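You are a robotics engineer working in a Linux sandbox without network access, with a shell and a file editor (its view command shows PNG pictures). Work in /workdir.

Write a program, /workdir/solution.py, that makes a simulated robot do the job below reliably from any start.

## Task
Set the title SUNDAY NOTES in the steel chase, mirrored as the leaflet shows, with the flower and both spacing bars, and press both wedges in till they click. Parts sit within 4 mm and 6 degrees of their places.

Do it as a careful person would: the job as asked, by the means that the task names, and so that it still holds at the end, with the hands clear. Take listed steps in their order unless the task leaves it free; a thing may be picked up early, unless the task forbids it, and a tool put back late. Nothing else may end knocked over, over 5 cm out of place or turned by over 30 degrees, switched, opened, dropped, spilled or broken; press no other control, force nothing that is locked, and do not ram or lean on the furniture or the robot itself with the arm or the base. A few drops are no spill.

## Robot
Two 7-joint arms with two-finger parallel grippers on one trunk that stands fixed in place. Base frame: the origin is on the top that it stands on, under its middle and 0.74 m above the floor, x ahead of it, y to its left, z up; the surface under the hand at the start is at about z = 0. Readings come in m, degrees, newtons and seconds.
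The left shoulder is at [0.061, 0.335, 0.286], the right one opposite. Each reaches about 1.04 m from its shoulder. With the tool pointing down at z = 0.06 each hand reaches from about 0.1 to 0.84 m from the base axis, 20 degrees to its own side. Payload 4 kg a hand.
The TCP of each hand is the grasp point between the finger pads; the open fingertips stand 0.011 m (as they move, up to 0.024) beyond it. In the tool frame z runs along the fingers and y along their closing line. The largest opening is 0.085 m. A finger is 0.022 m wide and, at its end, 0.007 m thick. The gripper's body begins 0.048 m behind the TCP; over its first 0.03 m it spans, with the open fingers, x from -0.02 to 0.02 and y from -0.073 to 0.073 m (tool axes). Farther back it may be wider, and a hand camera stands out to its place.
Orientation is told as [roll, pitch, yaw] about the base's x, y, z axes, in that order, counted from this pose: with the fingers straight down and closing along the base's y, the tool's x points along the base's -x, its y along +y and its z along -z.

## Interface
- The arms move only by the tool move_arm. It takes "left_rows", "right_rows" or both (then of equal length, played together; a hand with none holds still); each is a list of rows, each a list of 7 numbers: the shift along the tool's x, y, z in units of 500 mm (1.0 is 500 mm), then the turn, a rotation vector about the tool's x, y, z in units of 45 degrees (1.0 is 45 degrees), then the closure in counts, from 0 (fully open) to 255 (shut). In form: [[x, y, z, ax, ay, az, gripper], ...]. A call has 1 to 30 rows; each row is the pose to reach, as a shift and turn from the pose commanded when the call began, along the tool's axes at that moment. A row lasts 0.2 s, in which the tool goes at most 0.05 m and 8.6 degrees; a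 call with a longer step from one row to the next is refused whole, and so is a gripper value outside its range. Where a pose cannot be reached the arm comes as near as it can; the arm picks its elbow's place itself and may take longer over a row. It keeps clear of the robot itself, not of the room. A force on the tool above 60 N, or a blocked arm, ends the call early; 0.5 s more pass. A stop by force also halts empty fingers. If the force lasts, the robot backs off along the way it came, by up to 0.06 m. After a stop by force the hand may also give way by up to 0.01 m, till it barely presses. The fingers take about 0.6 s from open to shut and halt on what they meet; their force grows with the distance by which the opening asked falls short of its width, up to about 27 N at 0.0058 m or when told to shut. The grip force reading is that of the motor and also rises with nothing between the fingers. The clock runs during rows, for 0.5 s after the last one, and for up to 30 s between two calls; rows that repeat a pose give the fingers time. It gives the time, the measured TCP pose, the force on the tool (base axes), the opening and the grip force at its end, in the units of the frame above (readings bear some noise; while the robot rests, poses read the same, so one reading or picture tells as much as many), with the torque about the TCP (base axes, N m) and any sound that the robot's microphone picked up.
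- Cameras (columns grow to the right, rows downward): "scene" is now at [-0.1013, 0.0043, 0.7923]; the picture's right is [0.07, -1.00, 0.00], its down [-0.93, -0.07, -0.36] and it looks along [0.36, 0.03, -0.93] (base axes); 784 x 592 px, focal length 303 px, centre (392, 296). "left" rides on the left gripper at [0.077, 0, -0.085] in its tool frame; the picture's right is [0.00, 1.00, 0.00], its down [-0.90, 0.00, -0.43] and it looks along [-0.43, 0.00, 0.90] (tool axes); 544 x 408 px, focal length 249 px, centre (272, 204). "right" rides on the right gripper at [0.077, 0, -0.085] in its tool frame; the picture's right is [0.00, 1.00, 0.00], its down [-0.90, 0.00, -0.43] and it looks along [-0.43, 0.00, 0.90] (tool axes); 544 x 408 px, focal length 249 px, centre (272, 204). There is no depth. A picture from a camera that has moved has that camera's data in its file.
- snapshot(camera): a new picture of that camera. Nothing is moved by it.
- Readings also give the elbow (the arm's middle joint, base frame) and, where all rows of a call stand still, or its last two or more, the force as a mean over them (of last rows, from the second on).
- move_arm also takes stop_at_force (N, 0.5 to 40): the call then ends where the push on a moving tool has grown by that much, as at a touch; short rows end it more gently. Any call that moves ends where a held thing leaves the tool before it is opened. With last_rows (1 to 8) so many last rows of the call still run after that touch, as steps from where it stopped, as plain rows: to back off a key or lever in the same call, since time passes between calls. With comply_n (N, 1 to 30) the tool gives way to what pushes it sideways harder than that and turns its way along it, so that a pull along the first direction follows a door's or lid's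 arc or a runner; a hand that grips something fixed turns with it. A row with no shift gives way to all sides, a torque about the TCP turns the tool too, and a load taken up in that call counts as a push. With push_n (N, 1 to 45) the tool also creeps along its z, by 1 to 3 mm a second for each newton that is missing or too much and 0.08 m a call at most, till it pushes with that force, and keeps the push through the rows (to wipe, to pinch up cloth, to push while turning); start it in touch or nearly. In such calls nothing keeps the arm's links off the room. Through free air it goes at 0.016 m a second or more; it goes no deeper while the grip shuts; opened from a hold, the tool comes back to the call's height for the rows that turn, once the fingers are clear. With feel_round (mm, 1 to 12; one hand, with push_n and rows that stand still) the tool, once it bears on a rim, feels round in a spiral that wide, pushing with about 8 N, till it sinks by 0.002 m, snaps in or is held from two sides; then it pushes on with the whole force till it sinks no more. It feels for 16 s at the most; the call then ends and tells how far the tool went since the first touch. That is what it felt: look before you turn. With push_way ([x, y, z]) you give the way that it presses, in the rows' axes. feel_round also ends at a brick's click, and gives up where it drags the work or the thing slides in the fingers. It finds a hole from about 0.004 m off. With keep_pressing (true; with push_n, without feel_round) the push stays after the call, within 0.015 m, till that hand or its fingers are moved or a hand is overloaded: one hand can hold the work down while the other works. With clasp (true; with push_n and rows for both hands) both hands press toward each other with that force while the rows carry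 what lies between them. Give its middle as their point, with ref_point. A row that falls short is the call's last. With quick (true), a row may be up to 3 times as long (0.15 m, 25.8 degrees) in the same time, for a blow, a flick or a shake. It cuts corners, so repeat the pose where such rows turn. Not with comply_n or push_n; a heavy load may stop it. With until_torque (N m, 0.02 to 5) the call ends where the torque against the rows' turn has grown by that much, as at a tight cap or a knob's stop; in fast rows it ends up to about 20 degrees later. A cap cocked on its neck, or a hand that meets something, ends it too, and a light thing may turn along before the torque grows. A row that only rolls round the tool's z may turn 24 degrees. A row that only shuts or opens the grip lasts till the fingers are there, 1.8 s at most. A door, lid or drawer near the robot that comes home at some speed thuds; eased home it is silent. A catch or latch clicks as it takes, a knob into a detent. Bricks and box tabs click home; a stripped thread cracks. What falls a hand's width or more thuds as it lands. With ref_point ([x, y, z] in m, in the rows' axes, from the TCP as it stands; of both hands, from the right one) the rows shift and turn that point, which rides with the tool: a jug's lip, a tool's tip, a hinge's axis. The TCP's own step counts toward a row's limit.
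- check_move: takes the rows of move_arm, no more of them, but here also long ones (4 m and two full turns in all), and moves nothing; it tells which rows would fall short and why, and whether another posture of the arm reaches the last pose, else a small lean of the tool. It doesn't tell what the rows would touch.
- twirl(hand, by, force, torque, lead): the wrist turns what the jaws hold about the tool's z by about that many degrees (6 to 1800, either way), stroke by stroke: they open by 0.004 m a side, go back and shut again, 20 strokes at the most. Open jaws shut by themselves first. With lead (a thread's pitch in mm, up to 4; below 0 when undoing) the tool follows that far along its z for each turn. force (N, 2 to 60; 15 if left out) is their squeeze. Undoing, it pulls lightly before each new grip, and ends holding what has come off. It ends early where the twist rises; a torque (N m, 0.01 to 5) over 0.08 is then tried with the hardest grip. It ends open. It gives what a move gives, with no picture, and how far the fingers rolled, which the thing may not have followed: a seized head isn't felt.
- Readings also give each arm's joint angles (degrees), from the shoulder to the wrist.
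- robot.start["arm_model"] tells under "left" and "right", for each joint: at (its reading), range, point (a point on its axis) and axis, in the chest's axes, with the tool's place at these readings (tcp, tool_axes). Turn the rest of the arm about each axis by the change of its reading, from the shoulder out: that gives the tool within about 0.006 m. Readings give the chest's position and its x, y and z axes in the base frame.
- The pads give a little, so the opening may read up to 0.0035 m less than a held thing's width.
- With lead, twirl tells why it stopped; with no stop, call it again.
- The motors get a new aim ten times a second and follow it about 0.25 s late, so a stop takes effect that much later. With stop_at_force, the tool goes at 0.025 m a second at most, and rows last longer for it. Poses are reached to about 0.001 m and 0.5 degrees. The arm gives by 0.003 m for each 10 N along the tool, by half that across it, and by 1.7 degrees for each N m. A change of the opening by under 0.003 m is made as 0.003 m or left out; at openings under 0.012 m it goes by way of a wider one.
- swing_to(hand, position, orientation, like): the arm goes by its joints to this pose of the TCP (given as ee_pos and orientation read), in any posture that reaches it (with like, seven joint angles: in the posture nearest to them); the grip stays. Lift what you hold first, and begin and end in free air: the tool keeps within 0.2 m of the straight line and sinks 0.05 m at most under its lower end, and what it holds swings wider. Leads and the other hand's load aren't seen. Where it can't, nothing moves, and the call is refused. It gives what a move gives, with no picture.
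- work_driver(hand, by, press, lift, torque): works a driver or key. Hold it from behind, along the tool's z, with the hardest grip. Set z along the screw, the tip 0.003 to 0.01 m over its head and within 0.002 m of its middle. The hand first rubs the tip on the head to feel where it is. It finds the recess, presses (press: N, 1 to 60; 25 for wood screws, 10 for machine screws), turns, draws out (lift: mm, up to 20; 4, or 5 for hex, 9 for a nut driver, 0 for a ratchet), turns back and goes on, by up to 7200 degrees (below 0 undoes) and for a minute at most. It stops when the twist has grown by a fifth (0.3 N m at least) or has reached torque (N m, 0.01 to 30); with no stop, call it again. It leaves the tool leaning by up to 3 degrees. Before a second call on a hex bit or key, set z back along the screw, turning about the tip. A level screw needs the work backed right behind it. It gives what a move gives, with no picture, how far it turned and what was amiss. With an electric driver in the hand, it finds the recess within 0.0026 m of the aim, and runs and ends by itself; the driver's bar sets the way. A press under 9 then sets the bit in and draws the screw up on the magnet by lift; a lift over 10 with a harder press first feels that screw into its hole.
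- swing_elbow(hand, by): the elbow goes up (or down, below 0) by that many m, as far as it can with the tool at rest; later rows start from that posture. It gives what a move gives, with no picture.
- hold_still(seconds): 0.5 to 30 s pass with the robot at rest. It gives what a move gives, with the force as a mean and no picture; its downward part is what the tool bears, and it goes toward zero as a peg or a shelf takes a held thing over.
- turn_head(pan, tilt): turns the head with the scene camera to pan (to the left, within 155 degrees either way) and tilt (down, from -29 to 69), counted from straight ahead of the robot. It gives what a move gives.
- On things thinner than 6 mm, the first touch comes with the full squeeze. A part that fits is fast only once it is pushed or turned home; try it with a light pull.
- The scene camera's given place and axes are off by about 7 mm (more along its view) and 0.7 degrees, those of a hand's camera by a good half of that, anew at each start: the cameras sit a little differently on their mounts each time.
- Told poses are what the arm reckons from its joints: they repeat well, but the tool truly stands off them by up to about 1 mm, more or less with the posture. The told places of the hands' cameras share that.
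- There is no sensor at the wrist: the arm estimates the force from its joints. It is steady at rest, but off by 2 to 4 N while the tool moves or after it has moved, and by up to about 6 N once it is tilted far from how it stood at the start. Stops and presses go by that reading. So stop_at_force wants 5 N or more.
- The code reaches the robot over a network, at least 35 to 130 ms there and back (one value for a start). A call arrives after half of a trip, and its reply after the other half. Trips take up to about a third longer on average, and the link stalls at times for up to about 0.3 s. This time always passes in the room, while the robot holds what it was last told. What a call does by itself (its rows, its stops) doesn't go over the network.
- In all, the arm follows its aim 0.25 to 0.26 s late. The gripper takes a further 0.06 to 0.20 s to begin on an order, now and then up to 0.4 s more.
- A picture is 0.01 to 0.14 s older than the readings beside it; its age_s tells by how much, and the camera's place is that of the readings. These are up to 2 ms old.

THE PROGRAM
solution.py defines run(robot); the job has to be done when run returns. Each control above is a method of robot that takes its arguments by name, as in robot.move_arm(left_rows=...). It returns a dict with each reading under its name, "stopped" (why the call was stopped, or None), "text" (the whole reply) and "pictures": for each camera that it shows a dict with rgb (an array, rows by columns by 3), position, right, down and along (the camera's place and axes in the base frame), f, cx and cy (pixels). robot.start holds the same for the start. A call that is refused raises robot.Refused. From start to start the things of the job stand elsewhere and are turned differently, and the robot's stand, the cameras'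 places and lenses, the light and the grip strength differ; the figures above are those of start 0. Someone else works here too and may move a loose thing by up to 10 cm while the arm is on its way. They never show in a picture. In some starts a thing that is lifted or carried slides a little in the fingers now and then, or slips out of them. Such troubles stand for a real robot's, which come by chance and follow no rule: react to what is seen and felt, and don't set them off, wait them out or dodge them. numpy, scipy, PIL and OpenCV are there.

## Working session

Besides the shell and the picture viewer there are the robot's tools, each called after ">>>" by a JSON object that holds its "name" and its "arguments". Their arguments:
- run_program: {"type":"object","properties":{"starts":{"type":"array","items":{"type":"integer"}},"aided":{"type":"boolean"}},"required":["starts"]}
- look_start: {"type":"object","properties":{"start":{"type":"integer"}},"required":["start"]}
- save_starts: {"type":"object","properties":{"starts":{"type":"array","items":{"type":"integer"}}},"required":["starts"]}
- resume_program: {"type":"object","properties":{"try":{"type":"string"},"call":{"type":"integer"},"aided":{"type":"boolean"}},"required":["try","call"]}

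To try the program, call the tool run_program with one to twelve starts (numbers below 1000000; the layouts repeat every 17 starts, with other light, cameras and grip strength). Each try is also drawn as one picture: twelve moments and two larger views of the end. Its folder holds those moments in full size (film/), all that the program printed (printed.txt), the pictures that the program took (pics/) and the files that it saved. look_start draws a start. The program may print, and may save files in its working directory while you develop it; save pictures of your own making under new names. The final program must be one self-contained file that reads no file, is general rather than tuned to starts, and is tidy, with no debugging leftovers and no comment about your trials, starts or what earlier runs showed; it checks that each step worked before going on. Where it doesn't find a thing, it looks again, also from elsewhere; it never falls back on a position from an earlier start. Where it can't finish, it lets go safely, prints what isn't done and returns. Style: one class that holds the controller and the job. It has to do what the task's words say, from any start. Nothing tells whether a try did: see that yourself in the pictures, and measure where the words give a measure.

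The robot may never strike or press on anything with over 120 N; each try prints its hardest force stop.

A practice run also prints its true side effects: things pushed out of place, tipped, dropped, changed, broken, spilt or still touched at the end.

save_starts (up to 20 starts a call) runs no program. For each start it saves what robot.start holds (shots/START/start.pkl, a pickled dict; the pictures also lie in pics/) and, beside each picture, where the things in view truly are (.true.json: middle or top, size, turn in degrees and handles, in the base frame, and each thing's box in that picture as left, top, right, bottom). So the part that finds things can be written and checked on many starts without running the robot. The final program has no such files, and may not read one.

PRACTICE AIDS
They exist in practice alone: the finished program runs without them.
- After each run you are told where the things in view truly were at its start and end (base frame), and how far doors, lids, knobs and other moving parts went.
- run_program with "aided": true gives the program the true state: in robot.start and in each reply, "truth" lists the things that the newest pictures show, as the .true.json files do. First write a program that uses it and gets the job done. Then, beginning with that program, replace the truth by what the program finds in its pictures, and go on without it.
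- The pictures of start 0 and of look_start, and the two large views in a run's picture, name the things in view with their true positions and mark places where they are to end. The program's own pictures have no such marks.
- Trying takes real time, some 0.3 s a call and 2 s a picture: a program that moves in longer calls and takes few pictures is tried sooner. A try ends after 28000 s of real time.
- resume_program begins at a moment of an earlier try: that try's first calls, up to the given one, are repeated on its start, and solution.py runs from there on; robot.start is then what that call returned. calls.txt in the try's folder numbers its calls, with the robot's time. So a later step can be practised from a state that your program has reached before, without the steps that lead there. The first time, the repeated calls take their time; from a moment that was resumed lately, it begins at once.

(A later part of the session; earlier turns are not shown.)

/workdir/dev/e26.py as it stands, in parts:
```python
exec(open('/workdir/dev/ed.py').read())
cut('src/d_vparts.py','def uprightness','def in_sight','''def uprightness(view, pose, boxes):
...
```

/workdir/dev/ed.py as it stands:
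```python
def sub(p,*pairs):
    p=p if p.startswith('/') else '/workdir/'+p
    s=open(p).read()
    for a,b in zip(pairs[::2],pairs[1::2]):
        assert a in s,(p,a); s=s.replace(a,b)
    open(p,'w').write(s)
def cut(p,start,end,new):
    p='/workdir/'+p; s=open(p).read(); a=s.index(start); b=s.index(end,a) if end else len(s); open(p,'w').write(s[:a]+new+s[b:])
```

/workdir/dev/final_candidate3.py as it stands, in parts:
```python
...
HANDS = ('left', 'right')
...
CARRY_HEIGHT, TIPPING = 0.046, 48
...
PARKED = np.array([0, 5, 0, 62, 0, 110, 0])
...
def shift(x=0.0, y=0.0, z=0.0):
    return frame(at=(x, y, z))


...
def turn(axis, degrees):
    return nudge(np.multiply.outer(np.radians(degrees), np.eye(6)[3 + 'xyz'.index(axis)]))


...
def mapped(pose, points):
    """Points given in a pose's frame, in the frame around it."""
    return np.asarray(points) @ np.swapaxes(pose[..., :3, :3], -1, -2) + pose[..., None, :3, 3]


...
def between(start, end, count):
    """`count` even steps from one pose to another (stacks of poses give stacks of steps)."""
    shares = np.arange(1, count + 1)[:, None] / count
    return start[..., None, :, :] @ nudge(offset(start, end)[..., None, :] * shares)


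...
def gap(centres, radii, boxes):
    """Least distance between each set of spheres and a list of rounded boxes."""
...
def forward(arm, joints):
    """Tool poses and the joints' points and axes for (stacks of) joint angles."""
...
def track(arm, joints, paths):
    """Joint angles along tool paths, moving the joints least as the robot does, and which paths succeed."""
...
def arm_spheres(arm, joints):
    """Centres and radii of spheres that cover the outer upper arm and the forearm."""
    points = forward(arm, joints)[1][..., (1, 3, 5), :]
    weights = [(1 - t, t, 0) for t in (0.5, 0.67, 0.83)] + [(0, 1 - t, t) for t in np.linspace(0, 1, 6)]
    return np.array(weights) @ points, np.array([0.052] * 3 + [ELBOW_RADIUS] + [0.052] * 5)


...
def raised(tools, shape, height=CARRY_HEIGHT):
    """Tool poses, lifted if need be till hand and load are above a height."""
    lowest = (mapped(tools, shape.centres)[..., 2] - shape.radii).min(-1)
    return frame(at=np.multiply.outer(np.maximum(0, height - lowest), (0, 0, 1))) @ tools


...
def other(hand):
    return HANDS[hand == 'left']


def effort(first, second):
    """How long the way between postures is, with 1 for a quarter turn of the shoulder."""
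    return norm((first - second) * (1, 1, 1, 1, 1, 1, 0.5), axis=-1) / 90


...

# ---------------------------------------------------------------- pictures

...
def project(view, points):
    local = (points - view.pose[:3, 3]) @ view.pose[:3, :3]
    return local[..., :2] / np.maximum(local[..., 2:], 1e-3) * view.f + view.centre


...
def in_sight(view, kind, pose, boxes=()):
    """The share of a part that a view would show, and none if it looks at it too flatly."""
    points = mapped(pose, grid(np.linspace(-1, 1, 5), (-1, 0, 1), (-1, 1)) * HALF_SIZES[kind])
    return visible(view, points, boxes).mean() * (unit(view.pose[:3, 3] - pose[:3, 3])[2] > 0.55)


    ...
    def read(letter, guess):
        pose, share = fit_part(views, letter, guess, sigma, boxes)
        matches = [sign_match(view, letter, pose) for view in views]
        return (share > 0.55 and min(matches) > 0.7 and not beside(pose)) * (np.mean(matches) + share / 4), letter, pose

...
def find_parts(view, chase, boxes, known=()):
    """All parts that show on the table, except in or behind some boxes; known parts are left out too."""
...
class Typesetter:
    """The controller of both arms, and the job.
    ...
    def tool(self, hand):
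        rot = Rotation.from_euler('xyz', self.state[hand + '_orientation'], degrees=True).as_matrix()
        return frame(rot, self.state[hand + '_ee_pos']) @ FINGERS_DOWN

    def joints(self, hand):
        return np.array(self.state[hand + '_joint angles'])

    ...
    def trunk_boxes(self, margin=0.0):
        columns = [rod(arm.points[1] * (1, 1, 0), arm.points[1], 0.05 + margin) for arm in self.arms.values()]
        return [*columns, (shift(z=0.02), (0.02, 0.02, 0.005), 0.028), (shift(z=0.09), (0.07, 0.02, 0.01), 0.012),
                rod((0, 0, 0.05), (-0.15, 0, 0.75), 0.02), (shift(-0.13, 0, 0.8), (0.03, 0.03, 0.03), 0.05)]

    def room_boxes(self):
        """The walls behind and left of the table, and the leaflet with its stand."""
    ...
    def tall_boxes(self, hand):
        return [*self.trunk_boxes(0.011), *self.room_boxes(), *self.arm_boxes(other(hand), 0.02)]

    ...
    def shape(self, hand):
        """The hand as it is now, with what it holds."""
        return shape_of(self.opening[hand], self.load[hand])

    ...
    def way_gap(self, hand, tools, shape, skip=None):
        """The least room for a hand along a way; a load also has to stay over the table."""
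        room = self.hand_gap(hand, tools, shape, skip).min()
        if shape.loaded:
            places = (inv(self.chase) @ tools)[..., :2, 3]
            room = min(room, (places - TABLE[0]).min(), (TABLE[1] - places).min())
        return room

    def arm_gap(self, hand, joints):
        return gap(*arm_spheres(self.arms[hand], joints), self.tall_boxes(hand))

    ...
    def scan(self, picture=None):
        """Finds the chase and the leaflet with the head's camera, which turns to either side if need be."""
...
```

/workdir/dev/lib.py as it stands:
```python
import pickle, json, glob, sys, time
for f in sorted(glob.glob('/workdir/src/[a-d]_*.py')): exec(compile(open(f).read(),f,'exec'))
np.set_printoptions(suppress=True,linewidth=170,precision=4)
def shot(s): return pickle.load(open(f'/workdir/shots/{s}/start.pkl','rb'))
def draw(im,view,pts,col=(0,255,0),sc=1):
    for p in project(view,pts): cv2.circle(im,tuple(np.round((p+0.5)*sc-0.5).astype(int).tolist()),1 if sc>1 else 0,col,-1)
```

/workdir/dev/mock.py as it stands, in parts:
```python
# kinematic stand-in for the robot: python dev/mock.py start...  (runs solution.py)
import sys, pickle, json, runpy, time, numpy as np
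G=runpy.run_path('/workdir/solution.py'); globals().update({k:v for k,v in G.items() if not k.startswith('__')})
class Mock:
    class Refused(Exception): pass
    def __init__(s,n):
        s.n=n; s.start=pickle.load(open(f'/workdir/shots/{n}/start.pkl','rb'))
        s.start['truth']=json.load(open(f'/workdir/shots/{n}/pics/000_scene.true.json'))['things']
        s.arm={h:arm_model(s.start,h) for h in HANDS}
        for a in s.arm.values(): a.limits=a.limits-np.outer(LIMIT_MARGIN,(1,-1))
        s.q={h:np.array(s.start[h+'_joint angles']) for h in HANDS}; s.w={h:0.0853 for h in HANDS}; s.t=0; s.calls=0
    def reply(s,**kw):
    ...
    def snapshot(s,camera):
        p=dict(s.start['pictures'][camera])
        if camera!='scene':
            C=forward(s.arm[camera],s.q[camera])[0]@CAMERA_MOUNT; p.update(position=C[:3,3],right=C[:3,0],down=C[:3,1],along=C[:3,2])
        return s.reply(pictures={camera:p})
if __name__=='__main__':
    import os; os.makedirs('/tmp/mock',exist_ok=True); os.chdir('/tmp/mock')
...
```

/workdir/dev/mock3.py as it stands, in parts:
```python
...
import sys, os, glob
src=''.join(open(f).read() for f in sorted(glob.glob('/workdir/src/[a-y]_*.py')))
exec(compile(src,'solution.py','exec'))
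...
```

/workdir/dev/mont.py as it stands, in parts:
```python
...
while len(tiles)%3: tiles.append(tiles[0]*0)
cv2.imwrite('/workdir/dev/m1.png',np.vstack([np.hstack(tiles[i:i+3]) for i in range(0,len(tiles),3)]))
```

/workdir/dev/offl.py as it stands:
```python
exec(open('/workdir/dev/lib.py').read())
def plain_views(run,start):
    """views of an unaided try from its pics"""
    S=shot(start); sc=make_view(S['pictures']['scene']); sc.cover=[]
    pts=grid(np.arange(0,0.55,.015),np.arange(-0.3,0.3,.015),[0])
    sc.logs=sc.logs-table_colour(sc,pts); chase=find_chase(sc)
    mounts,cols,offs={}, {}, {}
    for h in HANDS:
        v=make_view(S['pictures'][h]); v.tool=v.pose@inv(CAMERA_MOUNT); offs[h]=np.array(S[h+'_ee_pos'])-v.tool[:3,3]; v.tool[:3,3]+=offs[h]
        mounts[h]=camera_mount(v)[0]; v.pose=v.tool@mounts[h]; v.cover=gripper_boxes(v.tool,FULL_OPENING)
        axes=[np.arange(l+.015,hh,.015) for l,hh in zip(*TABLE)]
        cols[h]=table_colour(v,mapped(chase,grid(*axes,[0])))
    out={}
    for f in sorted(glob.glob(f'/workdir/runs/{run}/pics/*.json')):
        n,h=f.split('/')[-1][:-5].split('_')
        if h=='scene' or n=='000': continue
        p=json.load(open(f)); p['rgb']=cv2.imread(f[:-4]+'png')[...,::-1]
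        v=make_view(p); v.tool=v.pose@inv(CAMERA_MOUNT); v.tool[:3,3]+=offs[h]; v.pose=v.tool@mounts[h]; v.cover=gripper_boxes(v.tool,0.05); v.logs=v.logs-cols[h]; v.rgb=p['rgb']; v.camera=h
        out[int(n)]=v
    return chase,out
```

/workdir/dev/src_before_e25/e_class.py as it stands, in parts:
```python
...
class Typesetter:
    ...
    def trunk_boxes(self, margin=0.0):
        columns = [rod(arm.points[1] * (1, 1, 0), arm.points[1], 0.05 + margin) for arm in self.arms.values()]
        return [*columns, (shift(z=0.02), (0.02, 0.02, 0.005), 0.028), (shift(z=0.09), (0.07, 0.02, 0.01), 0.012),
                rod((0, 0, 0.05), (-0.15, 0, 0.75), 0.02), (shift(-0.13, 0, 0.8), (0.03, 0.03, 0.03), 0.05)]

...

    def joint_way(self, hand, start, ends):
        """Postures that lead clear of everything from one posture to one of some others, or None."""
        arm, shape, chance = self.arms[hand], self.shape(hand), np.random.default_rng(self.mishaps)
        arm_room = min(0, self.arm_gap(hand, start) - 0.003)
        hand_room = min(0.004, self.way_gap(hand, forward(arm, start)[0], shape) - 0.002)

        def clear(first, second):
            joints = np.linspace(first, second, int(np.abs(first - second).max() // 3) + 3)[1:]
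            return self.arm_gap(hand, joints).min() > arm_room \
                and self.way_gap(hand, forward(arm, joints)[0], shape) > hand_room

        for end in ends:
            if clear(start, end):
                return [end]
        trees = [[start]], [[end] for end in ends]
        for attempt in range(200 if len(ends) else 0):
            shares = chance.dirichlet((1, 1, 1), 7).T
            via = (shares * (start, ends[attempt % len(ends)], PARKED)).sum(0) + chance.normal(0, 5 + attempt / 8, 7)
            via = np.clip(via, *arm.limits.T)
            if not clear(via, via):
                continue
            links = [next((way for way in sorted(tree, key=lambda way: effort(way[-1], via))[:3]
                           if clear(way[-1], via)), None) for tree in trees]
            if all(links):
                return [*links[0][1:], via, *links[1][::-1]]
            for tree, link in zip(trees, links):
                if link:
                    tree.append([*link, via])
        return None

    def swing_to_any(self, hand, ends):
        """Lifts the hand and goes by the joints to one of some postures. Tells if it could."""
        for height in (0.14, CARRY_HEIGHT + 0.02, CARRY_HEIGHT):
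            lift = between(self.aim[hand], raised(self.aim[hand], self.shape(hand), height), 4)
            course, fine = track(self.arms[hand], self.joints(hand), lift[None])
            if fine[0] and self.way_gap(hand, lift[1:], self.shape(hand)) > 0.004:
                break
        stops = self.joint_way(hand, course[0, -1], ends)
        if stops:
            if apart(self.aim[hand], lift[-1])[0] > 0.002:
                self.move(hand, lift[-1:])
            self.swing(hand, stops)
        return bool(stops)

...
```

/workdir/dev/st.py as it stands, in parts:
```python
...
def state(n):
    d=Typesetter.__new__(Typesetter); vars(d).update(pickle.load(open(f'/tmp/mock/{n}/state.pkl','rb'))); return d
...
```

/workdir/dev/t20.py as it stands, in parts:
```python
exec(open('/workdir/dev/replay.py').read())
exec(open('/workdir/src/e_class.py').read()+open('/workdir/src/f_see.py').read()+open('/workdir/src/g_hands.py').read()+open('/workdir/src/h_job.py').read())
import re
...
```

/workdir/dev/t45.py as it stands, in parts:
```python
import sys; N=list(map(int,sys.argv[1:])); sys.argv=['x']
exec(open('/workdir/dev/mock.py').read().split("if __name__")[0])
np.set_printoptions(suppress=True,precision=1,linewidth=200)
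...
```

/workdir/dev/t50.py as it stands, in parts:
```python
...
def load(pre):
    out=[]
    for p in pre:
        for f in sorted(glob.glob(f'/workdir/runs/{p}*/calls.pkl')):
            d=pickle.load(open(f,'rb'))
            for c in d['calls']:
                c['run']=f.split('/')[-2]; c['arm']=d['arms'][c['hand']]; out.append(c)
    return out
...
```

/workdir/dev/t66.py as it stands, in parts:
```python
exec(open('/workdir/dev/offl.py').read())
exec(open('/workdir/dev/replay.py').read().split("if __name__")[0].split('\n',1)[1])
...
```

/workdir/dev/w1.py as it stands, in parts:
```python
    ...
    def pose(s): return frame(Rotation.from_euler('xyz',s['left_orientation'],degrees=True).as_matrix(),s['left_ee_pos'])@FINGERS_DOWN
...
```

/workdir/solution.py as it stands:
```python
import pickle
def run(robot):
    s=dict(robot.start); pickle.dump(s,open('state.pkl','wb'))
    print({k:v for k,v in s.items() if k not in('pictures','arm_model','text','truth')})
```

```bash
cd /workdir && cp dev/final_candidate3.py solution.py && cp -r src dev/src_before_e27 && cat dev/mock.py | sed -n '/class Mock/,/if __name__/p'; cat > dev/t70.py <<'EOF'
import sys, os, glob
src=''.join(open(f).read() for f in sorted(glob.glob('/workdir/src/[a-y]_*.py')))
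exec(compile(src,'solution.py','exec'))
m=open('/workdir/dev/mock.py').read(); exec(m[m.index('class Mock'):m.index("if __name__")])
import pickle, json, time
np.set_printoptions(suppress=True,linewidth=170,precision=4)
r=Mock(31854); d=Typesetter(r)
S=pickle.load(open('/workdir/shots/31854/start.pkl','rb'))
d.scan(S['pictures']['scene'])
st=pickle.load(open('/workdir/runs/064_start31854/state.pkl','rb'))
d.state={**d.state,**{k:v for k,v in st.items() if k!='pictures'}}
d.aim={h:d.tool(h) for h in HANDS}; d.resting={h:d.joints(h) for h in HANDS}; d.opening={'left':0.046,'right':0}; d.busy={'right'}; d.seated=15
if __name__=='__main__':
    h='right'; j=d.joints(h); arm=d.arms[h]
    print('chase',d.chase[:3,3],'leaflet',d.leaflet[:3,3],'limits',arm.limits.tolist())
    print('arm gap',d.arm_gap(h,j),'hand gap',d.way_gap(h,forward(arm,j)[0],d.shape(h)))
    for b in d.tall_boxes(h): print(b[0][:3,3],gap(*arm_spheres(arm,j),[b]),gap(mapped(d.aim[h],d.shape(h).centres),d.shape(h).radii,[b]))
    for inward in (-30,-15,0,15,30):
        for hh in HANDS:
            e=PARKED+(inward,0,0,0,0,0,0); print(hh,inward,d.arm_gap(hh,e).round(3),d.way_gap(hh,forward(d.arms[hh],e)[0],d.shape(hh)).round(3),forward(d.arms[hh],e)[0][:3,3])
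    for height in (0.14, CARRY_HEIGHT + 0.02, CARRY_HEIGHT):
        lift = between(d.aim[h], raised(d.aim[h], d.shape(h), height), 4)
        course, fine = track(arm, j, lift[None]); print(height,fine,d.way_gap(h, lift[1:], d.shape(h)),course[0,-1])
EOF
python dev/t70.py
```

```text
class Mock:
    class Refused(Exception): pass
    def __init__(s,n):
        s.n=n; s.start=pickle.load(open(f'/workdir/shots/{n}/start.pkl','rb'))
        s.start['truth']=json.load(open(f'/workdir/shots/{n}/pics/000_scene.true.json'))['things']
        s.arm={h:arm_model(s.start,h) for h in HANDS}
        for a in s.arm.values(): a.limits=a.limits-np.outer(LIMIT_MARGIN,(1,-1))
        s.q={h:np.array(s.start[h+'_joint angles']) for h in HANDS}; s.w={h:0.0853 for h in HANDS}; s.t=0; s.calls=0
    def reply(s,**kw):
        s.calls+=1; r=dict(stopped=None,text='',time_s=s.t,truth=s.start['truth'],pictures={})
        for h in HANDS:
            T=forward(s.arm[h],s.q[h])[0]
            r[h+'_ee_pos']=T[:3,3].tolist(); r[h+'_orientation']=Rotation.from_matrix((T@FINGERS_DOWN)[:3,:3]).as_euler('xyz',degrees=True).tolist()
            r[h+'_joint angles']=s.q[h].tolist(); r[h+'_grip_width']=s.w[h]; r[h+'_force']=[0,0,0]
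        return {**r,**kw}
    def sim(s,h,rows):
        T=forward(s.arm[h],s.q[h])[0]; P=np.array([T,*(T@nudge(np.array(rows)[:,:6]*([.5]*3+[np.pi/4]*3)))])
        c,f=track(s.arm[h],s.q[h],between(P[:-1],P[1:],4).reshape(1,-1,4,4)); return c[0,-1],f[0]
    def move_arm(s,**kw):
        for h in HANDS:
            if h+'_rows' in kw:
                rows=kw[h+'_rows']; assert len(rows)<=30
                s.q[h],f=s.sim(h,rows); s.t+=0.2*len(rows)+0.6; s.w[h]=0.0853*(1-rows[-1][6]/255)
                if not f: print('MOCK: path fails',h,np.round(s.q[h]))
        return s.reply()
    def check_move(s,**kw):
        return {'text':'mock',**{h+' hand would fall short':1 for h in HANDS if h+'_rows' in kw and not s.sim(h,kw[h+'_rows'])[1]}}
    def swing_to(s,hand,position,orientation,like):
        s.t+=np.abs(s.q[hand]-like).max()/20+0.8; s.q[hand]=np.array(like); return s.reply()
    def turn_head(s,**kw): return s.reply()
    def hold_still(s,**kw): return s.reply()
    def snapshot(s,camera):
        p=dict(s.start['pictures'][camera])
        if camera!='scene':
            C=forward(s.arm[camera],s.q[camera])[0]@CAMERA_MOUNT; p.update(position=C[:3,3],right=C[:3,0],down=C[:3,1],along=C[:3,2])
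        return s.reply(pictures={camera:p})
if __name__=='__main__':
chase [ 0.2949  0.1409 -0.0051] leaflet [ 0.5332  0.1332 -0.0071] limits [[-167.0, 167.0], [-122.0, 122.0], [-167.0, 167.0], [8.0, 139.0], [-167.0, 167.0], [-114.0, 114.0], [-166.0, 166.0]]
arm gap -0.006674429516957479 hand gap 0.05242441116031446
[0.0571 0.3345 0.1429] 0.1857140554244543 0.17426411999496674
[ 0.0619 -0.3352  0.1429] 0.10217801176138366 0.49889650201426594
[0.   0.   0.02] 0.29600793942174475 0.31120543924723953
[0.   0.   0.09] 0.23913398705166922 0.26706987445557745
[-0.075  0.     0.4  ] 0.08303283753176721 0.3326567301897716
[-0.13  0.    0.8 ] 0.23721307374980932 0.5195125679360086
[ 1.2698  0.1336 -0.0085] 0.3617540084775524 0.33873483595627285
[ 0.3044  1.4109 -0.0045] 0.6209672470914429 0.5686673333637442
[0.6049 0.1295 0.1292] 0.3108576036136972 0.18016101377442914
[0.6831 0.1257 0.1029] 0.3114929265167289 0.22702900249332378
[0.0781 0.3254 0.4953] 0.10979571777195685 0.15741686918655048
[0.2169 0.2406 0.7663] 0.2077941783613913 0.28838401122193796
[0.344  0.1631 0.7531] 0.14065183029360567 0.19472535568789584
[0.3577 0.1401 0.5943] -0.006674429516957479 0.05280635051936734
left -30 0.097 0.194 [0.3569 0.5001 0.5186]
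right -30 0.097 0.297 [ 0.3573 -0.5     0.5186]
left -15 0.098 0.122 [0.3908 0.4174 0.5186]
right -15 0.097 0.258 [ 0.3911 -0.4173  0.5186]
left 0 0.098 0.055 [0.4022 0.3288 0.5186]
right 0 0.097 0.247 [ 0.4024 -0.3287  0.5186]
left 15 0.098 0.015 [0.3902 0.2402 0.5186]
right 15 0.097 0.203 [ 0.3904 -0.2401  0.5186]
left 30 0.098 0.016 [0.3557 0.1578 0.5186]
right 30 0.097 0.119 [ 0.3559 -0.1577  0.5186]
0.14 [ True] -0.0019280140044759947 [ -95.7296  -59.699  -115.691    57.6296  -51.0945   87.2823   55.1395]
0.066 [ True] 0.052178414627771674 [ -94.9675  -63.2348 -117.0963   62.0122  -53.4253   81.4179   57.3803]
0.046 [ True] 0.052178414627771674 [ -94.9675  -63.2348 -117.0963   62.0122  -53.4253   81.4179   57.3803]
```

```bash
cd /workdir && sed -n 420,560p runs/062_start8470/calls.txt | awk '{printf "%s:%s:%s ", $1,$2,substr($4,1,2)}'; echo; cat > dev/t71.py <<'EOF'
import sys, os, glob
src=''.join(open(f).read() for f in sorted(glob.glob('/workdir/src/[a-y]_*.py')))
exec(compile(src,'solution.py','exec'))
m=open('/workdir/dev/mock.py').read(); exec(m[m.index('class Mock'):m.index("if __name__")])
o=open('/workdir/dev/offl.py').read(); exec(o[o.index('def plain_views'):])
import pickle, json, time
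def shot(s): return pickle.load(open(f'/workdir/shots/{s}/start.pkl','rb'))
np.set_printoptions(suppress=True,linewidth=170,precision=4)
r=Mock(8470); d=Typesetter(r); S=shot(8470)
d.scan(S['pictures']['scene'])
chase,V=plain_views('062_start8470',8470)
d.chase=shift(0.5,0.035,0)@turn('z',180)
true=np.array([0.006,0.063,0.009])
if __name__=='__main__':
  for n,v in V.items():
    if n<400: continue
    v.cover=[*d.trunk_boxes(),*v.cover]
    sight=v.pose[:3,3]-true
    raw=Record(**{**vars(v),'cover':v.cover[len(d.trunk_boxes()):]})
    if in_sight(raw,'block',shift(*true))<0.3: continue
    ps=[p for p in find_parts(v,d.chase,d.room_boxes()) if norm(p.pose[:3,3]-true)<0.04]
    print(n,v.camera,'eye',v.pose[:3,3].round(2),'in sight %.2f'%in_sight(v,'block',shift(*true)),[(p.kind,p.sure,int(p.quality),p.pose[:3,3].round(3).tolist(),p.pose[2,:3].round(2).tolist()) for p in ps])
EOF
python dev/t71.py
```

```text
420:609.0:sn 421:612.0:sw 422:614.2:sw 423:614.3:ch 424:619.7:mo 425:622.3:mo 426:622.4:sn 427:623.3:ch 428:628.1:mo 429:628.2:sn 430:629.9:mo 431:632.4:sw 432:634.9:sw 433:635.1:ch 434:639.7:mo 435:640.9:mo 436:641.0:sn 437:645.8:sw 438:648.0:sw 439:648.1:ch 440:653.5:mo 441:655.3:mo 442:655.5:sn 443:656.5:ch 444:662.2:mo 445:665.2:mo 446:665.3:sn 447:671.2:sw 448:675.1:sw 449:681.0:sw 450:683.5:sw 451:685.3:sw 452:685.5:ch 453:690.3:mo 454:692.1:mo 455:692.2:sn 456:693.7:mo 457:696.8:sw 458:699.9:sw 459:700.1:ch 460:704.7:mo 461:707.3:mo 462:707.4:sn 463:711.5:sw 464:714.1:sw 465:733.7:ch 466:738.4:mo 467:743.1:mo 468:743.2:sn 469:747.6:mo 470:750.2:mo 471:753.8:sw 472:756.1:sw 473:758.6:sw 474:760.5:sw 475:762.6:sw 476:764.4:sw 477:766.2:sw 478:768.4:sw 479:770.4:sw 480:770.5:sn 481:772.2:ch 482:775.8:mo 483:775.9:sn 484:777.4:ch 485:779.6:mo 486:779.7:sn 487:782.5:ch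 488:786.0:mo 489:786.1:sn 490:787.3:ch 491:789.5:mo 492:789.6:sn 493:790.5:ch 494:794.0:mo 495:794.1:sn 496:795.3:ch 497:798.7:mo 498:798.9:sn 499:800.6:ch 500:804.0:mo 501:804.1:sn 502:807.4:sw 503:807.6:ch 504:812.4:mo 505:814.3:mo 506:814.4:sn 507:815.3:ch 508:818.7:mo 509:818.8:sn 510:819.6:ch 511:824.3:mo 512:827.3:mo 513:827.4:sn 514:828.2:ch 515:832.9:mo 516:836.0:mo 517:836.0:sn 518:836.9:ch 519:841.5:mo 520:841.6:sn 521:842.7:ch 522:847.4:mo 523:847.5:sn 524:848.6:ch 525:853.2:mo 526:853.3:sn 527:854.2:ch 528:858.8:mo 529:862.0:mo 530:862.3:sn 531:864.1:ch 532:868.8:mo 533:868.9:sn 534:870.0:ch 535:872.3:mo 536:872.4:sn 537:873.9:mo 538:876.4:sw 539:878.7:sw 540:878.8:ch 541:883.4:mo 542:884.6:mo 543:884.7:sn 544:889.1:ch 545:891.8:mo 546:891.9:sn 547:894.3:mo 548:894.4:sn 549:895.3:mo 550:897.1:mo 551:898.5:mo 552:900.0:mo 553:901.0:mo 554:905.1:mo 555:907.6:sw 556:909.9:sw 557:910.0:sn 558:911.9:ch 559:915.7:mo 560:915.8:sn 
442 left eye [-0.08 -0.06  0.27] in sight 0.00 []
483 right eye [0.02 0.11 0.26] in sight 0.67 [('block', np.False_, 1667, [0.006, 0.064, 0.013], [-0.99, 0.0, -0.12])]
494 left eye [-0.06  0.08  0.27] in sight 0.20 []
564 left eye [-0.09 -0.06  0.27] in sight 0.00 []
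571 left eye [ 0.18 -0.07  0.27] in sight 0.00 []
595 right eye [0.07 0.11 0.26] in sight 0.67 [('block', np.False_, 1526, [0.006, 0.063, 0.012], [-0.99, -0.0, -0.15])]
598 right eye [0.05 0.14 0.21] in sight 0.67 [('block', np.False_, 751, [0.005, 0.063, 0.01], [-1.0, 0.0, -0.0])]
600 right eye [0.03 0.18 0.15] in sight 0.67 [('block', np.False_, 672, [0.007, 0.055, 0.014], [-0.99, 0.14, -0.0])]
646 left eye [-0.09 -0.06  0.27] in sight 0.00 []
659 left eye [ 0.23 -0.14  0.27] in sight 0.00 []
669 right eye [0.22 0.3  0.26] in sight 0.30 []
676 right eye [0.02 0.1  0.26] in sight 0.67 [('block', np.False_, 1715, [0.006, 0.065, 0.013], [-1.0, -0.0, -0.0])]
693 left eye [ 0.03 -0.19  0.27] in sight 0.00 []
705 left eye [-0.06  0.08  0.27] in sight 0.20 []
747 left eye [-0.12 -0.3   0.27] in sight 0.00 []
789 left eye [-0.08 -0.06  0.27] in sight 0.00 []
811 right eye [0.02 0.1  0.27] in sight 0.67 [('block', np.False_, 1693, [0.006, 0.064, 0.013], [-1.0, 0.0, 0.0])]
814 right eye [0.07 0.18 0.27] in sight 0.67 [('block', np.False_, 877, [0.005, 0.058, 0.013], [-1.0, -0.0, 0.0])]
837 left eye [-0.06  0.08  0.27] in sight 0.20 []
884 left eye [-0.12 -0.3   0.27] in sight 0.00 []
```

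```bash
cd /workdir && cat > solution.py <<'EOF'
import pickle
def run(robot):
    s=dict(robot.start); s['pictures']={**robot.snapshot(camera='right')['pictures'],**robot.snapshot(camera='scene')['pictures']}; pickle.dump(s,open('state.pkl','wb'))
    print({k:v for k,v in s.items() if k not in('pictures','arm_model','text','truth')})
EOF
```

```text
(no output)
```

>>> {"name": "resume_program", "arguments": {"try": "062_start8470", "call": 468}}

```text
start 8470: the program ran to its end; ended at 744 s after 2 calls; force stops 0; side effects: none; picture: runs/065_start8470/film.png
truly, at the start (base frame, m): letter s block middle [0.04, 0.109, 0.012], turned 32.0 degrees; letter u block middle [0.552, -0.065, 0.012], turned -77.0 degrees; letter n block middle [0.204, 0.02, 0.017], turned -73.0 degrees; letter d block middle [0.912, 0.028, 0.014], turned -61.0 degrees; letter a block middle [0.728, -0.07, 0.012], turned -80.0 degrees; letter y block middle [0.186, -0.068, 0.012], turned 46.0 degrees; spacing bar middle [0.658, 0.248, 0.007], turned 170.0 degrees; letter n block middle [0.813, 0.024, 0.017], turned -166.0 degrees; letter o block middle [0.361, -0.12, 0.012], turned 91.0 degrees; letter t block middle [0.545, -0.147, 0.012], turned 17.0 degrees; letter e block middle [0.745, 0.094, 0.017], turned -132.0 degrees; letter s block middle [0.87, -0.111, 0.012], turned -97.0 degrees; flower block middle [0.106, 0.025, 0.015], turned 114.0 degrees; spacing bar middle [0.359, -0.066, 0.007], turned 5.0 degrees; locking wedge middle [0.198, -0.131, 0.009], turned -134.0 degrees; locking wedge middle [0.616, 0.166, 0.009], turned -36.0 degrees
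truly, at the end (base frame, m): letter s block middle [0.006, 0.063, 0.009], turned -120.0 degrees; letter u block middle [0.453, 0.01, 0.016], turned 180.0 degrees; letter n block middle [0.436, 0.061, 0.016], turned 180.0 degrees; letter d block middle [0.501, 0.01, 0.016], turned 180.0 degrees; letter a block middle [0.523, 0.01, 0.016], turned 180.0 degrees; letter y block middle [0.547, 0.01, 0.016], turned 180.0 degrees; spacing bar middle [0.658, 0.248, 0.007], turned 170.0 degrees; letter n block middle [0.477, 0.01, 0.016], turned 180.0 degrees; letter o block middle [0.459, 0.06, 0.016], turned 180.0 degrees; letter t block middle [0.482, 0.06, 0.016], turned 180.0 degrees; letter e block middle [0.504, 0.06, 0.016], turned -180.0 degrees; letter s block middle [0.432, 0.01, 0.016], turned 180.0 degrees; spacing bar middle [0.5, 0.035, 0.011], turned 0.0 degrees; locking wedge middle [0.616, 0.166, 0.009], turned -36.0 degrees; type board middle [0.225, 0.045, 0.003], turned 180.0 degrees
{'stopped': None, 'time_s': 743.2, 'left_ee_pos': [0.3917, 0.4172, 0.5187], 'left_orientation': [0.4, 3.0, -157.7], 'left_force': [1.1, 0.4, 0.4], 'left_torque': [0.03, 0.04, -0.17], 'left_grip_width': 0.0852, 'left_gripper_force': 0.2, 'left_joint angles': [-16.9, 5.1, -2.3, 61.9, 0.2, 110.0, -7.5], 'left_elbow': [0.0942, 0.346, 0.7051], 'right_ee_pos': [-0.1003, 0.2412, 0.1685], 'right_orientation': [-0.2, 15.1, -90.0], 'right_force': [1.0, 1.2, 1.1], 'right_torque': [-0.29, -0.01, 0.17], 'right_grip_width': 0.0848, 'right_gripper_force': 0.0, 'right_joint angles': [90.2, 39.5, -30.3, 84.1, 32.2, 50.0, -40.9], 'right_elbow': [0.065, -0.0648, 0.612], 'chest position': [0.0001, -0.0001, 0.2859], 'chest axes': [[1.0, 0.0, 0.0], [0.0, 1.0, 0.0], [0.0, 0.0, 1.0]], 'head pan, tilt':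 [-0.1, 59.5], 'taken': ''}
```

>>> {"name": "resume_program", "arguments": {"try": "062_start8470", "call": 551}}

```text
start 8470: the program ran to its end; ended at 899 s after 2 calls; force stops 0; side effects: none; picture: runs/066_start8470/film.png
truly, at the start (base frame, m): letter s block middle [0.04, 0.109, 0.012], turned 32.0 degrees; letter u block middle [0.552, -0.065, 0.012], turned -77.0 degrees; letter n block middle [0.204, 0.02, 0.017], turned -73.0 degrees; letter d block middle [0.912, 0.028, 0.014], turned -61.0 degrees; letter a block middle [0.728, -0.07, 0.012], turned -80.0 degrees; letter y block middle [0.186, -0.068, 0.012], turned 46.0 degrees; spacing bar middle [0.658, 0.248, 0.007], turned 170.0 degrees; letter n block middle [0.813, 0.024, 0.017], turned -166.0 degrees; letter o block middle [0.361, -0.12, 0.012], turned 91.0 degrees; letter t block middle [0.545, -0.147, 0.012], turned 17.0 degrees; letter e block middle [0.745, 0.094, 0.017], turned -132.0 degrees; letter s block middle [0.87, -0.111, 0.012], turned -97.0 degrees; flower block middle [0.106, 0.025, 0.015], turned 114.0 degrees; spacing bar middle [0.359, -0.066, 0.007], turned 5.0 degrees; locking wedge middle [0.198, -0.131, 0.009], turned -134.0 degrees; locking wedge middle [0.616, 0.166, 0.009], turned -36.0 degrees
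truly, at the end (base frame, m): letter s block middle [0.006, 0.063, 0.009], turned -120.0 degrees; letter u block middle [0.453, 0.01, 0.016], turned 180.0 degrees; letter n block middle [0.436, 0.061, 0.016], turned 180.0 degrees; letter d block middle [0.501, 0.01, 0.016], turned 180.0 degrees; letter a block middle [0.523, 0.01, 0.016], turned 180.0 degrees; letter y block middle [0.547, 0.01, 0.016], turned 180.0 degrees; spacing bar middle [0.658, 0.248, 0.007], turned 170.0 degrees; letter n block middle [0.477, 0.01, 0.016], turned 180.0 degrees; letter o block middle [0.459, 0.06, 0.016], turned 180.0 degrees; letter t block middle [0.482, 0.06, 0.016], turned 180.0 degrees; letter e block middle [0.504, 0.06, 0.016], turned -180.0 degrees; letter s block middle [0.432, 0.01, 0.016], turned 180.0 degrees; flower block middle [0.106, 0.025, 0.015], turned 114.0 degrees; spacing bar middle [0.5, 0.035, 0.011], turned 0.0 degrees; locking wedge middle [0.198, -0.131, 0.009], turned -134.0 degrees; locking wedge middle [0.616, 0.166, 0.009], turned -36.0 degrees
{'stopped': None, 'time_s': 898.5, 'left_ee_pos': [0.3914, 0.4165, 0.5192], 'left_orientation': [1.9, 2.4, -126.5], 'left_force': [0.0, 1.8, 0.5], 'left_mean force': [0.05, 1.86, 0.52], 'left_torque': [-0.39, 0.11, 0.12], 'left_grip_width': 0.0852, 'left_gripper_force': 0.2, 'left_joint angles': [-15.6, 5.1, -0.9, 61.9, 0.2, 110.0, -38.8], 'left_elbow': [0.094, 0.345, 0.7053], 'right_ee_pos': [0.0073, 0.0816, 0.053], 'right_orientation': [16.9, -14.1, -121.2], 'right_force': [-0.7, 1.0, -0.3], 'right_mean force': [-0.63, 1.16, -0.44], 'right_torque': [-0.24, -0.28, 0.06], 'right_grip_width': 0.0, 'right_gripper_force': 27.8, 'right_joint angles': [85.5, 51.1, -25.1, 88.0, 22.4, 68.6, -57.6], 'right_elbow':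 [0.092, -0.0058, 0.552], "right joints allow a turn about the tool's z of": [110.0, -270.0], 'chest position': [0.0001, -0.0001, 0.2859], 'chest axes': [[1.0, 0.0, 0.0], [0.0, 1.0, 0.0], [0.0, 0.0, 1.0]], 'head pan, tilt': [-0.1, 59.5]}
```

```bash
cd /workdir && cp dev/final_candidate3.py solution.py && cat > dev/t72.py <<'EOF'
exec(open('/workdir/dev/t71.py').read().replace("if __name__=='__main__':","if 0:"))
tiles=[]
a=np.radians(np.arange(0,360,4))
for n in (483,595,600,669,705,571):
    v=V[n]; c=project(v,np.array([0,0.01,0.03])); sc=3
    im=np.ascontiguousarray(v.rgb[...,::-1]); im=np.clip(im*(130/np.median(im)),0,255).astype(np.uint8)
    im=cv2.resize(cv2.getRectSubPix(im,(181,181),(float(c[0]),float(c[1]))),None,fx=sc,fy=sc,interpolation=cv2.INTER_CUBIC)
    for r,z,col in eval(sys.argv[1]):
        for p in project(v,np.c_[r*np.cos(a),r*np.sin(a),0*a+z]): cv2.circle(im,tuple(np.round((p-c+90.5)*sc-0.5).astype(int).tolist()),1,col,-1)
    cv2.putText(im,str(n),(5,22),0,0.7,(0,255,255),2); tiles.append(im)
cv2.imwrite('/workdir/dev/m1.png',np.vstack([np.hstack(tiles[i:i+3]) for i in range(0,6,3)]))
EOF
python dev/t72.py "[(0.047,0,(0,255,0)),(0.045,0.02,(0,0,255)),(0.033,0.045,(255,0,0))]"
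```

```text
(no output)
```

View /workdir/dev/m1.png

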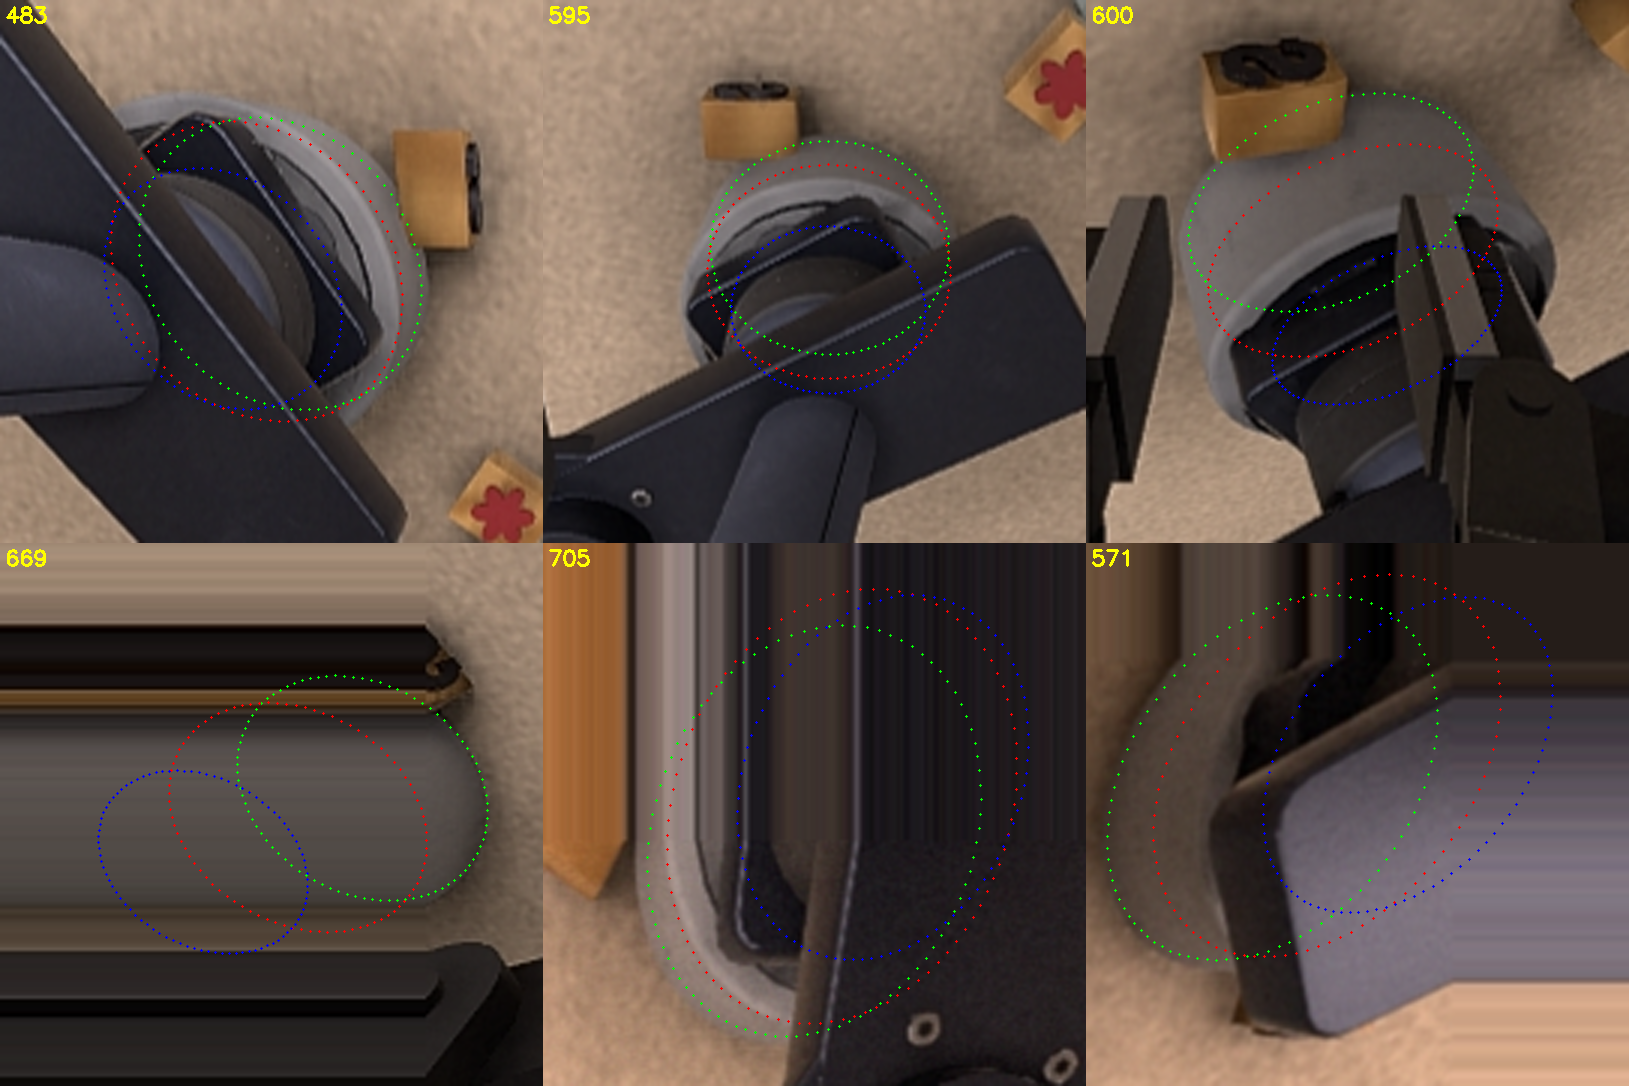

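```bash
cd /workdir && cat > dev/e27.py <<'EOF'
exec(open('/workdir/dev/ed.py').read())
E,F,H='/workdir/src/e_class.py','/workdir/src/f_see.py','/workdir/src/h_job.py'
sub(E,'''        return [*columns, (shift(z=0.02), (0.02, 0.02, 0.005), 0.028), (shift(z=0.09), (0.07, 0.02, 0.01), 0.012),
''','''        foot = [(pose, (0.0475, 0.0127, 0.05), 0) for pose in turn('z', np.arange(0, 180, 30))]
        return [*columns, *foot, (shift(z=0.09), (0.07, 0.02, 0.01), 0.012),
''')
cut(E,'''    def joint_way(self''','''    def swing_to_any(self''','''    def joint_way(self, hand, start, ends):
        """Postures that lead clear of everything from one posture to one of some others, or None.

        Two trees of ways, one from the start and one from the ends, grow towards random postures till they meet.
        """
        arm, shape, chance = self.arms[hand], self.shape(hand), np.random.default_rng(self.mishaps)
        arm_room = min(0, self.arm_gap(hand, start) - 0.003)
        hand_room = min(0.004, self.way_gap(hand, forward(arm, start)[0], shape) - 0.002)

        def clear(first, second):
            joints = np.linspace(first, second, int(np.abs(first - second).max() // 3) + 3)[1:]
            return self.arm_gap(hand, joints).min() > arm_room \\
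                and self.way_gap(hand, forward(arm, joints)[0], shape) > hand_room

        def grow(tree, goal):
            nearest = sorted(tree, key=lambda way: effort(way[-1], goal))
            for way, share in [*product(nearest[:3], [1]), *product(nearest[:1], (0.5, 0.25, 0.1))]:
                stop = way[-1] + share * (goal - way[-1])
                if clear(way[-1], stop):
                    tree.append([*way, stop])
                    return share == 1
            return False

        def shortened(first, stops):
            index = next((index for index in range(len(stops) - 1, 0, -1) if clear(first, stops[index])), 0)
            return stops and [stops[index], *shortened(stops[index], stops[index + 1:])]

        for end in ends:
            if clear(start, end):
                return [end]
        outward, inward = [[start]], [[end] for end in ends]
        for attempt in range(200 if len(ends) else 0):
            shares = chance.dirichlet((1, 1, 1), 7).T
            via = (shares * (start, ends[attempt % len(ends)], PARKED)).sum(0) + chance.normal(0, 5 + attempt / 5, 7)
            grow(outward, np.clip(via, *arm.limits.T))
            grow(inward, np.clip(via, *arm.limits.T))
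            if grow(inward, outward[-1][-1]):
                return shortened(start, [*outward[-1][1:], *inward[-1][-2::-1]])
        return None

''')
EOF
cat dev/ed.py; python dev/e27.py && cat > dev/t73.py <<'EOF'
import sys, os, glob
D=sys.argv[1]
src=''.join(open(f).read() for f in sorted(glob.glob(D+'/[a-y]_*.py')))
exec(compile(src,'solution.py','exec'))
m=open('/workdir/dev/mock.py').read(); exec(m[m.index('class Mock'):m.index("if __name__")])
import pickle, json, time
np.set_printoptions(suppress=True,linewidth=170,precision=1)
def setup(n):
    r=Mock(n); d=Typesetter(r); d.scan(r.start['pictures']['scene']); return d
def trial(d,h,j,oj):
    d.state={**d.state,h+'_joint angles':j,other(h)+'_joint angles':oj}; d.resting={x:d.joints(x) for x in HANDS}
    ends=[PARKED+(i,0,0,0,0,0,np.clip(j[6],-120,120)) for i in (-15,0,15,30)]
    t=time.process_time(); w=d.joint_way(h,j,ends); return w,time.process_time()-t
if __name__=='__main__':
  for n,f in ((31854,'064_start31854'),(8470,'065_start8470')):
    d=setup(n); st=pickle.load(open(f'/workdir/runs/{f}/state.pkl','rb')); d.opening['right']=st['right_grip_width']
    for seed in range(6):
        d.mishaps=seed; j=np.array(st['right_joint angles']); w,t=trial(d,'right',j,np.array(st['left_joint angles']))
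        print(n,seed,w and len(w),'%.1f s'%t,w and '%.1f'%sum(effort(a,b) for a,b in zip([j,*w],w)))
EOF
export OMP_NUM_THREADS=1; python dev/t73.py dev/src_before_e27 & python dev/t73.py src > /tmp/new.txt; wait; echo NEW; cat /tmp/new.txt
```

```text
def sub(p,*pairs):
    p=p if p.startswith('/') else '/workdir/'+p
    s=open(p).read()
    for a,b in zip(pairs[::2],pairs[1::2]):
        assert a in s,(p,a); s=s.replace(a,b)
    open(p,'w').write(s)
def cut(p,start,end,new):
    p='/workdir/'+p; s=open(p).read(); a=s.index(start); b=s.index(end,a) if end else len(s); open(p,'w').write(s[:a]+new+s[b:])
219
0 159 touch 47 snap 158 z [61.  61.5 62.  62.6 64.3] side [ 5.9  8.4 11.6]
10 57 touch 19 snap 56 z [61.5 61.8 63.2 63.9 64.6] side [5.5 7.9 9.4]
20 3 touch 3 snap 3 z [64.  64.  64.1 64.1 64.1] side [2.9 3.3 3.4]
('031_start50', 0.0, False, False, 63.5, array([-3.3, -3.5, 20.9]), '[-0.6 -0.6  1.5] [-0.1  0.  -0.2]', 'right')
('053_start191', 10.0, False, False, 63.5, array([-2.3,  4.7, 20.1]), '[-0.3 -0.3  0.9] [-0.2  0.   0.1]', 'left')
NEW
219
0 159 touch 47 snap 158 z [61.  61.5 62.  62.6 64.3] side [ 5.9  8.4 11.6]
10 57 touch 19 snap 56 z [61.5 61.8 63.2 63.9 64.6] side [5.5 7.9 9.4]
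20 3 touch 3 snap 3 z [64.  64.  64.1 64.1 64.1] side [2.9 3.3 3.4]
('031_start50', 0.0, False, False, 63.5, array([-3.3, -3.5, 20.9]), '[-0.6 -0.6  1.5] [-0.1  0.  -0.2]', 'right')
('053_start191', 10.0, False, False, 63.5, array([-2.3,  4.7, 20.1]), '[-0.3 -0.3  0.9] [-0.2  0.   0.1]', 'left')Traceback (most recent call last):
  File "/workdir/dev/e27.py", line 7, in <module>
    cut(E,'''    def joint_way(self''','''    def swing_to_any(self''','''    def joint_way(self, hand, start, ends):
    ~~~^^^^^^^^^^^^^^^^^^^^^^^^^^^^^^^^^^^^^^^^^^^^^^^^^^^^^^^^^^^^^^^^^^^^^^^^^^^^^^^^^^^^^^^^^^^^^^^^^^^^^^^^^^^^^^
            """Postures that lead clear of everything from one posture to one of some others, or None.
            ^^^^^^^^^^^^^^^^^^^^^^^^^^^^^^^^^^^^^^^^^^^^^^^^^^^^^^^^^^^^^^^^^^^^^^^^^^^^^^^^^^^^^^^^^^
    ...<37 lines>...
    
    
    ''')
    ^^^^
  File "<string>", line 8, in cut
FileNotFoundError: [Errno 2] No such file or directory: '/workdir//workdir/src/e_class.py'
```

```bash
cd /workdir && cp dev/src_before_e27/e_class.py src/ && sed -i "s#p='/workdir/'+p; s=open#p=p if p.startswith('/') else '/workdir/'+p; s=open#" dev/ed.py && python dev/e27.py; cat > dev/u73.py <<'EOF'
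import sys, os, glob
D=sys.argv[1]
src=''.join(open(f).read() for f in sorted(glob.glob(D+'/[a-y]_*.py')))
exec(compile(src,'solution.py','exec'))
m=open('/workdir/dev/mock.py').read(); exec(m[m.index('class Mock'):m.index("if __name__")])
import pickle, json, time
np.set_printoptions(suppress=True,linewidth=170,precision=1)
def setup(n):
    r=Mock(n); d=Typesetter(r); d.scan(r.start['pictures']['scene']); return d
def trial(d,h,j,oj):
    d.state={**d.state,h+'_joint angles':j,other(h)+'_joint angles':oj}; d.resting={x:d.joints(x) for x in HANDS}
    ends=[PARKED+(i,0,0,0,0,0,np.clip(j[6],-120,120)) for i in (-15,0,15,30)]
    t=time.process_time(); w=d.joint_way(h,j,ends); return w,time.process_time()-t
if __name__=='__main__':
  for n,f in ((31854,'064_start31854'),(8470,'065_start8470')):
    d=setup(n); st=pickle.load(open(f'/workdir/runs/{f}/state.pkl','rb')); d.opening['right']=st['right_grip_width']
    for seed in range(6):
        d.mishaps=seed; j=np.array(st['right_joint angles']); w,t=trial(d,'right',j,np.array(st['left_joint angles']))
        print(n,seed,w and len(w),'%.1f s'%t,w and '%.1f'%sum(effort(a,b) for a,b in zip([j,*w],w)))
EOF
export OMP_NUM_THREADS=1; python dev/u73.py dev/src_before_e27 & python dev/u73.py src > /tmp/new.txt; wait; echo NEW; cat /tmp/new.txt
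```

```text
31854 0 None 1.1 s None
31854 1 None 1.0 s None
31854 2 None 1.0 s None
31854 3 None 1.0 s None
31854 4 None 1.1 s None
31854 5 None 1.0 s None
8470 0 7 0.4 s 2.7
8470 1 5 0.9 s 2.7
8470 2 8 0.4 s 2.9
8470 3 None 1.3 s None
8470 4 None 1.2 s None
8470 5 7 0.9 s 3.5
NEW
31854 0 None 4.2 s None
31854 1 None 4.6 s None
31854 2 None 4.3 s None
31854 3 6 4.5 s 3.9
31854 4 None 4.7 s None
31854 5 None 4.5 s None
8470 0 2 1.3 s 1.6
8470 1 2 1.3 s 1.5
8470 2 2 1.9 s 1.7
8470 3 2 2.3 s 1.3
8470 4 2 1.6 s 1.4
8470 5 2 1.1 s 1.4
```

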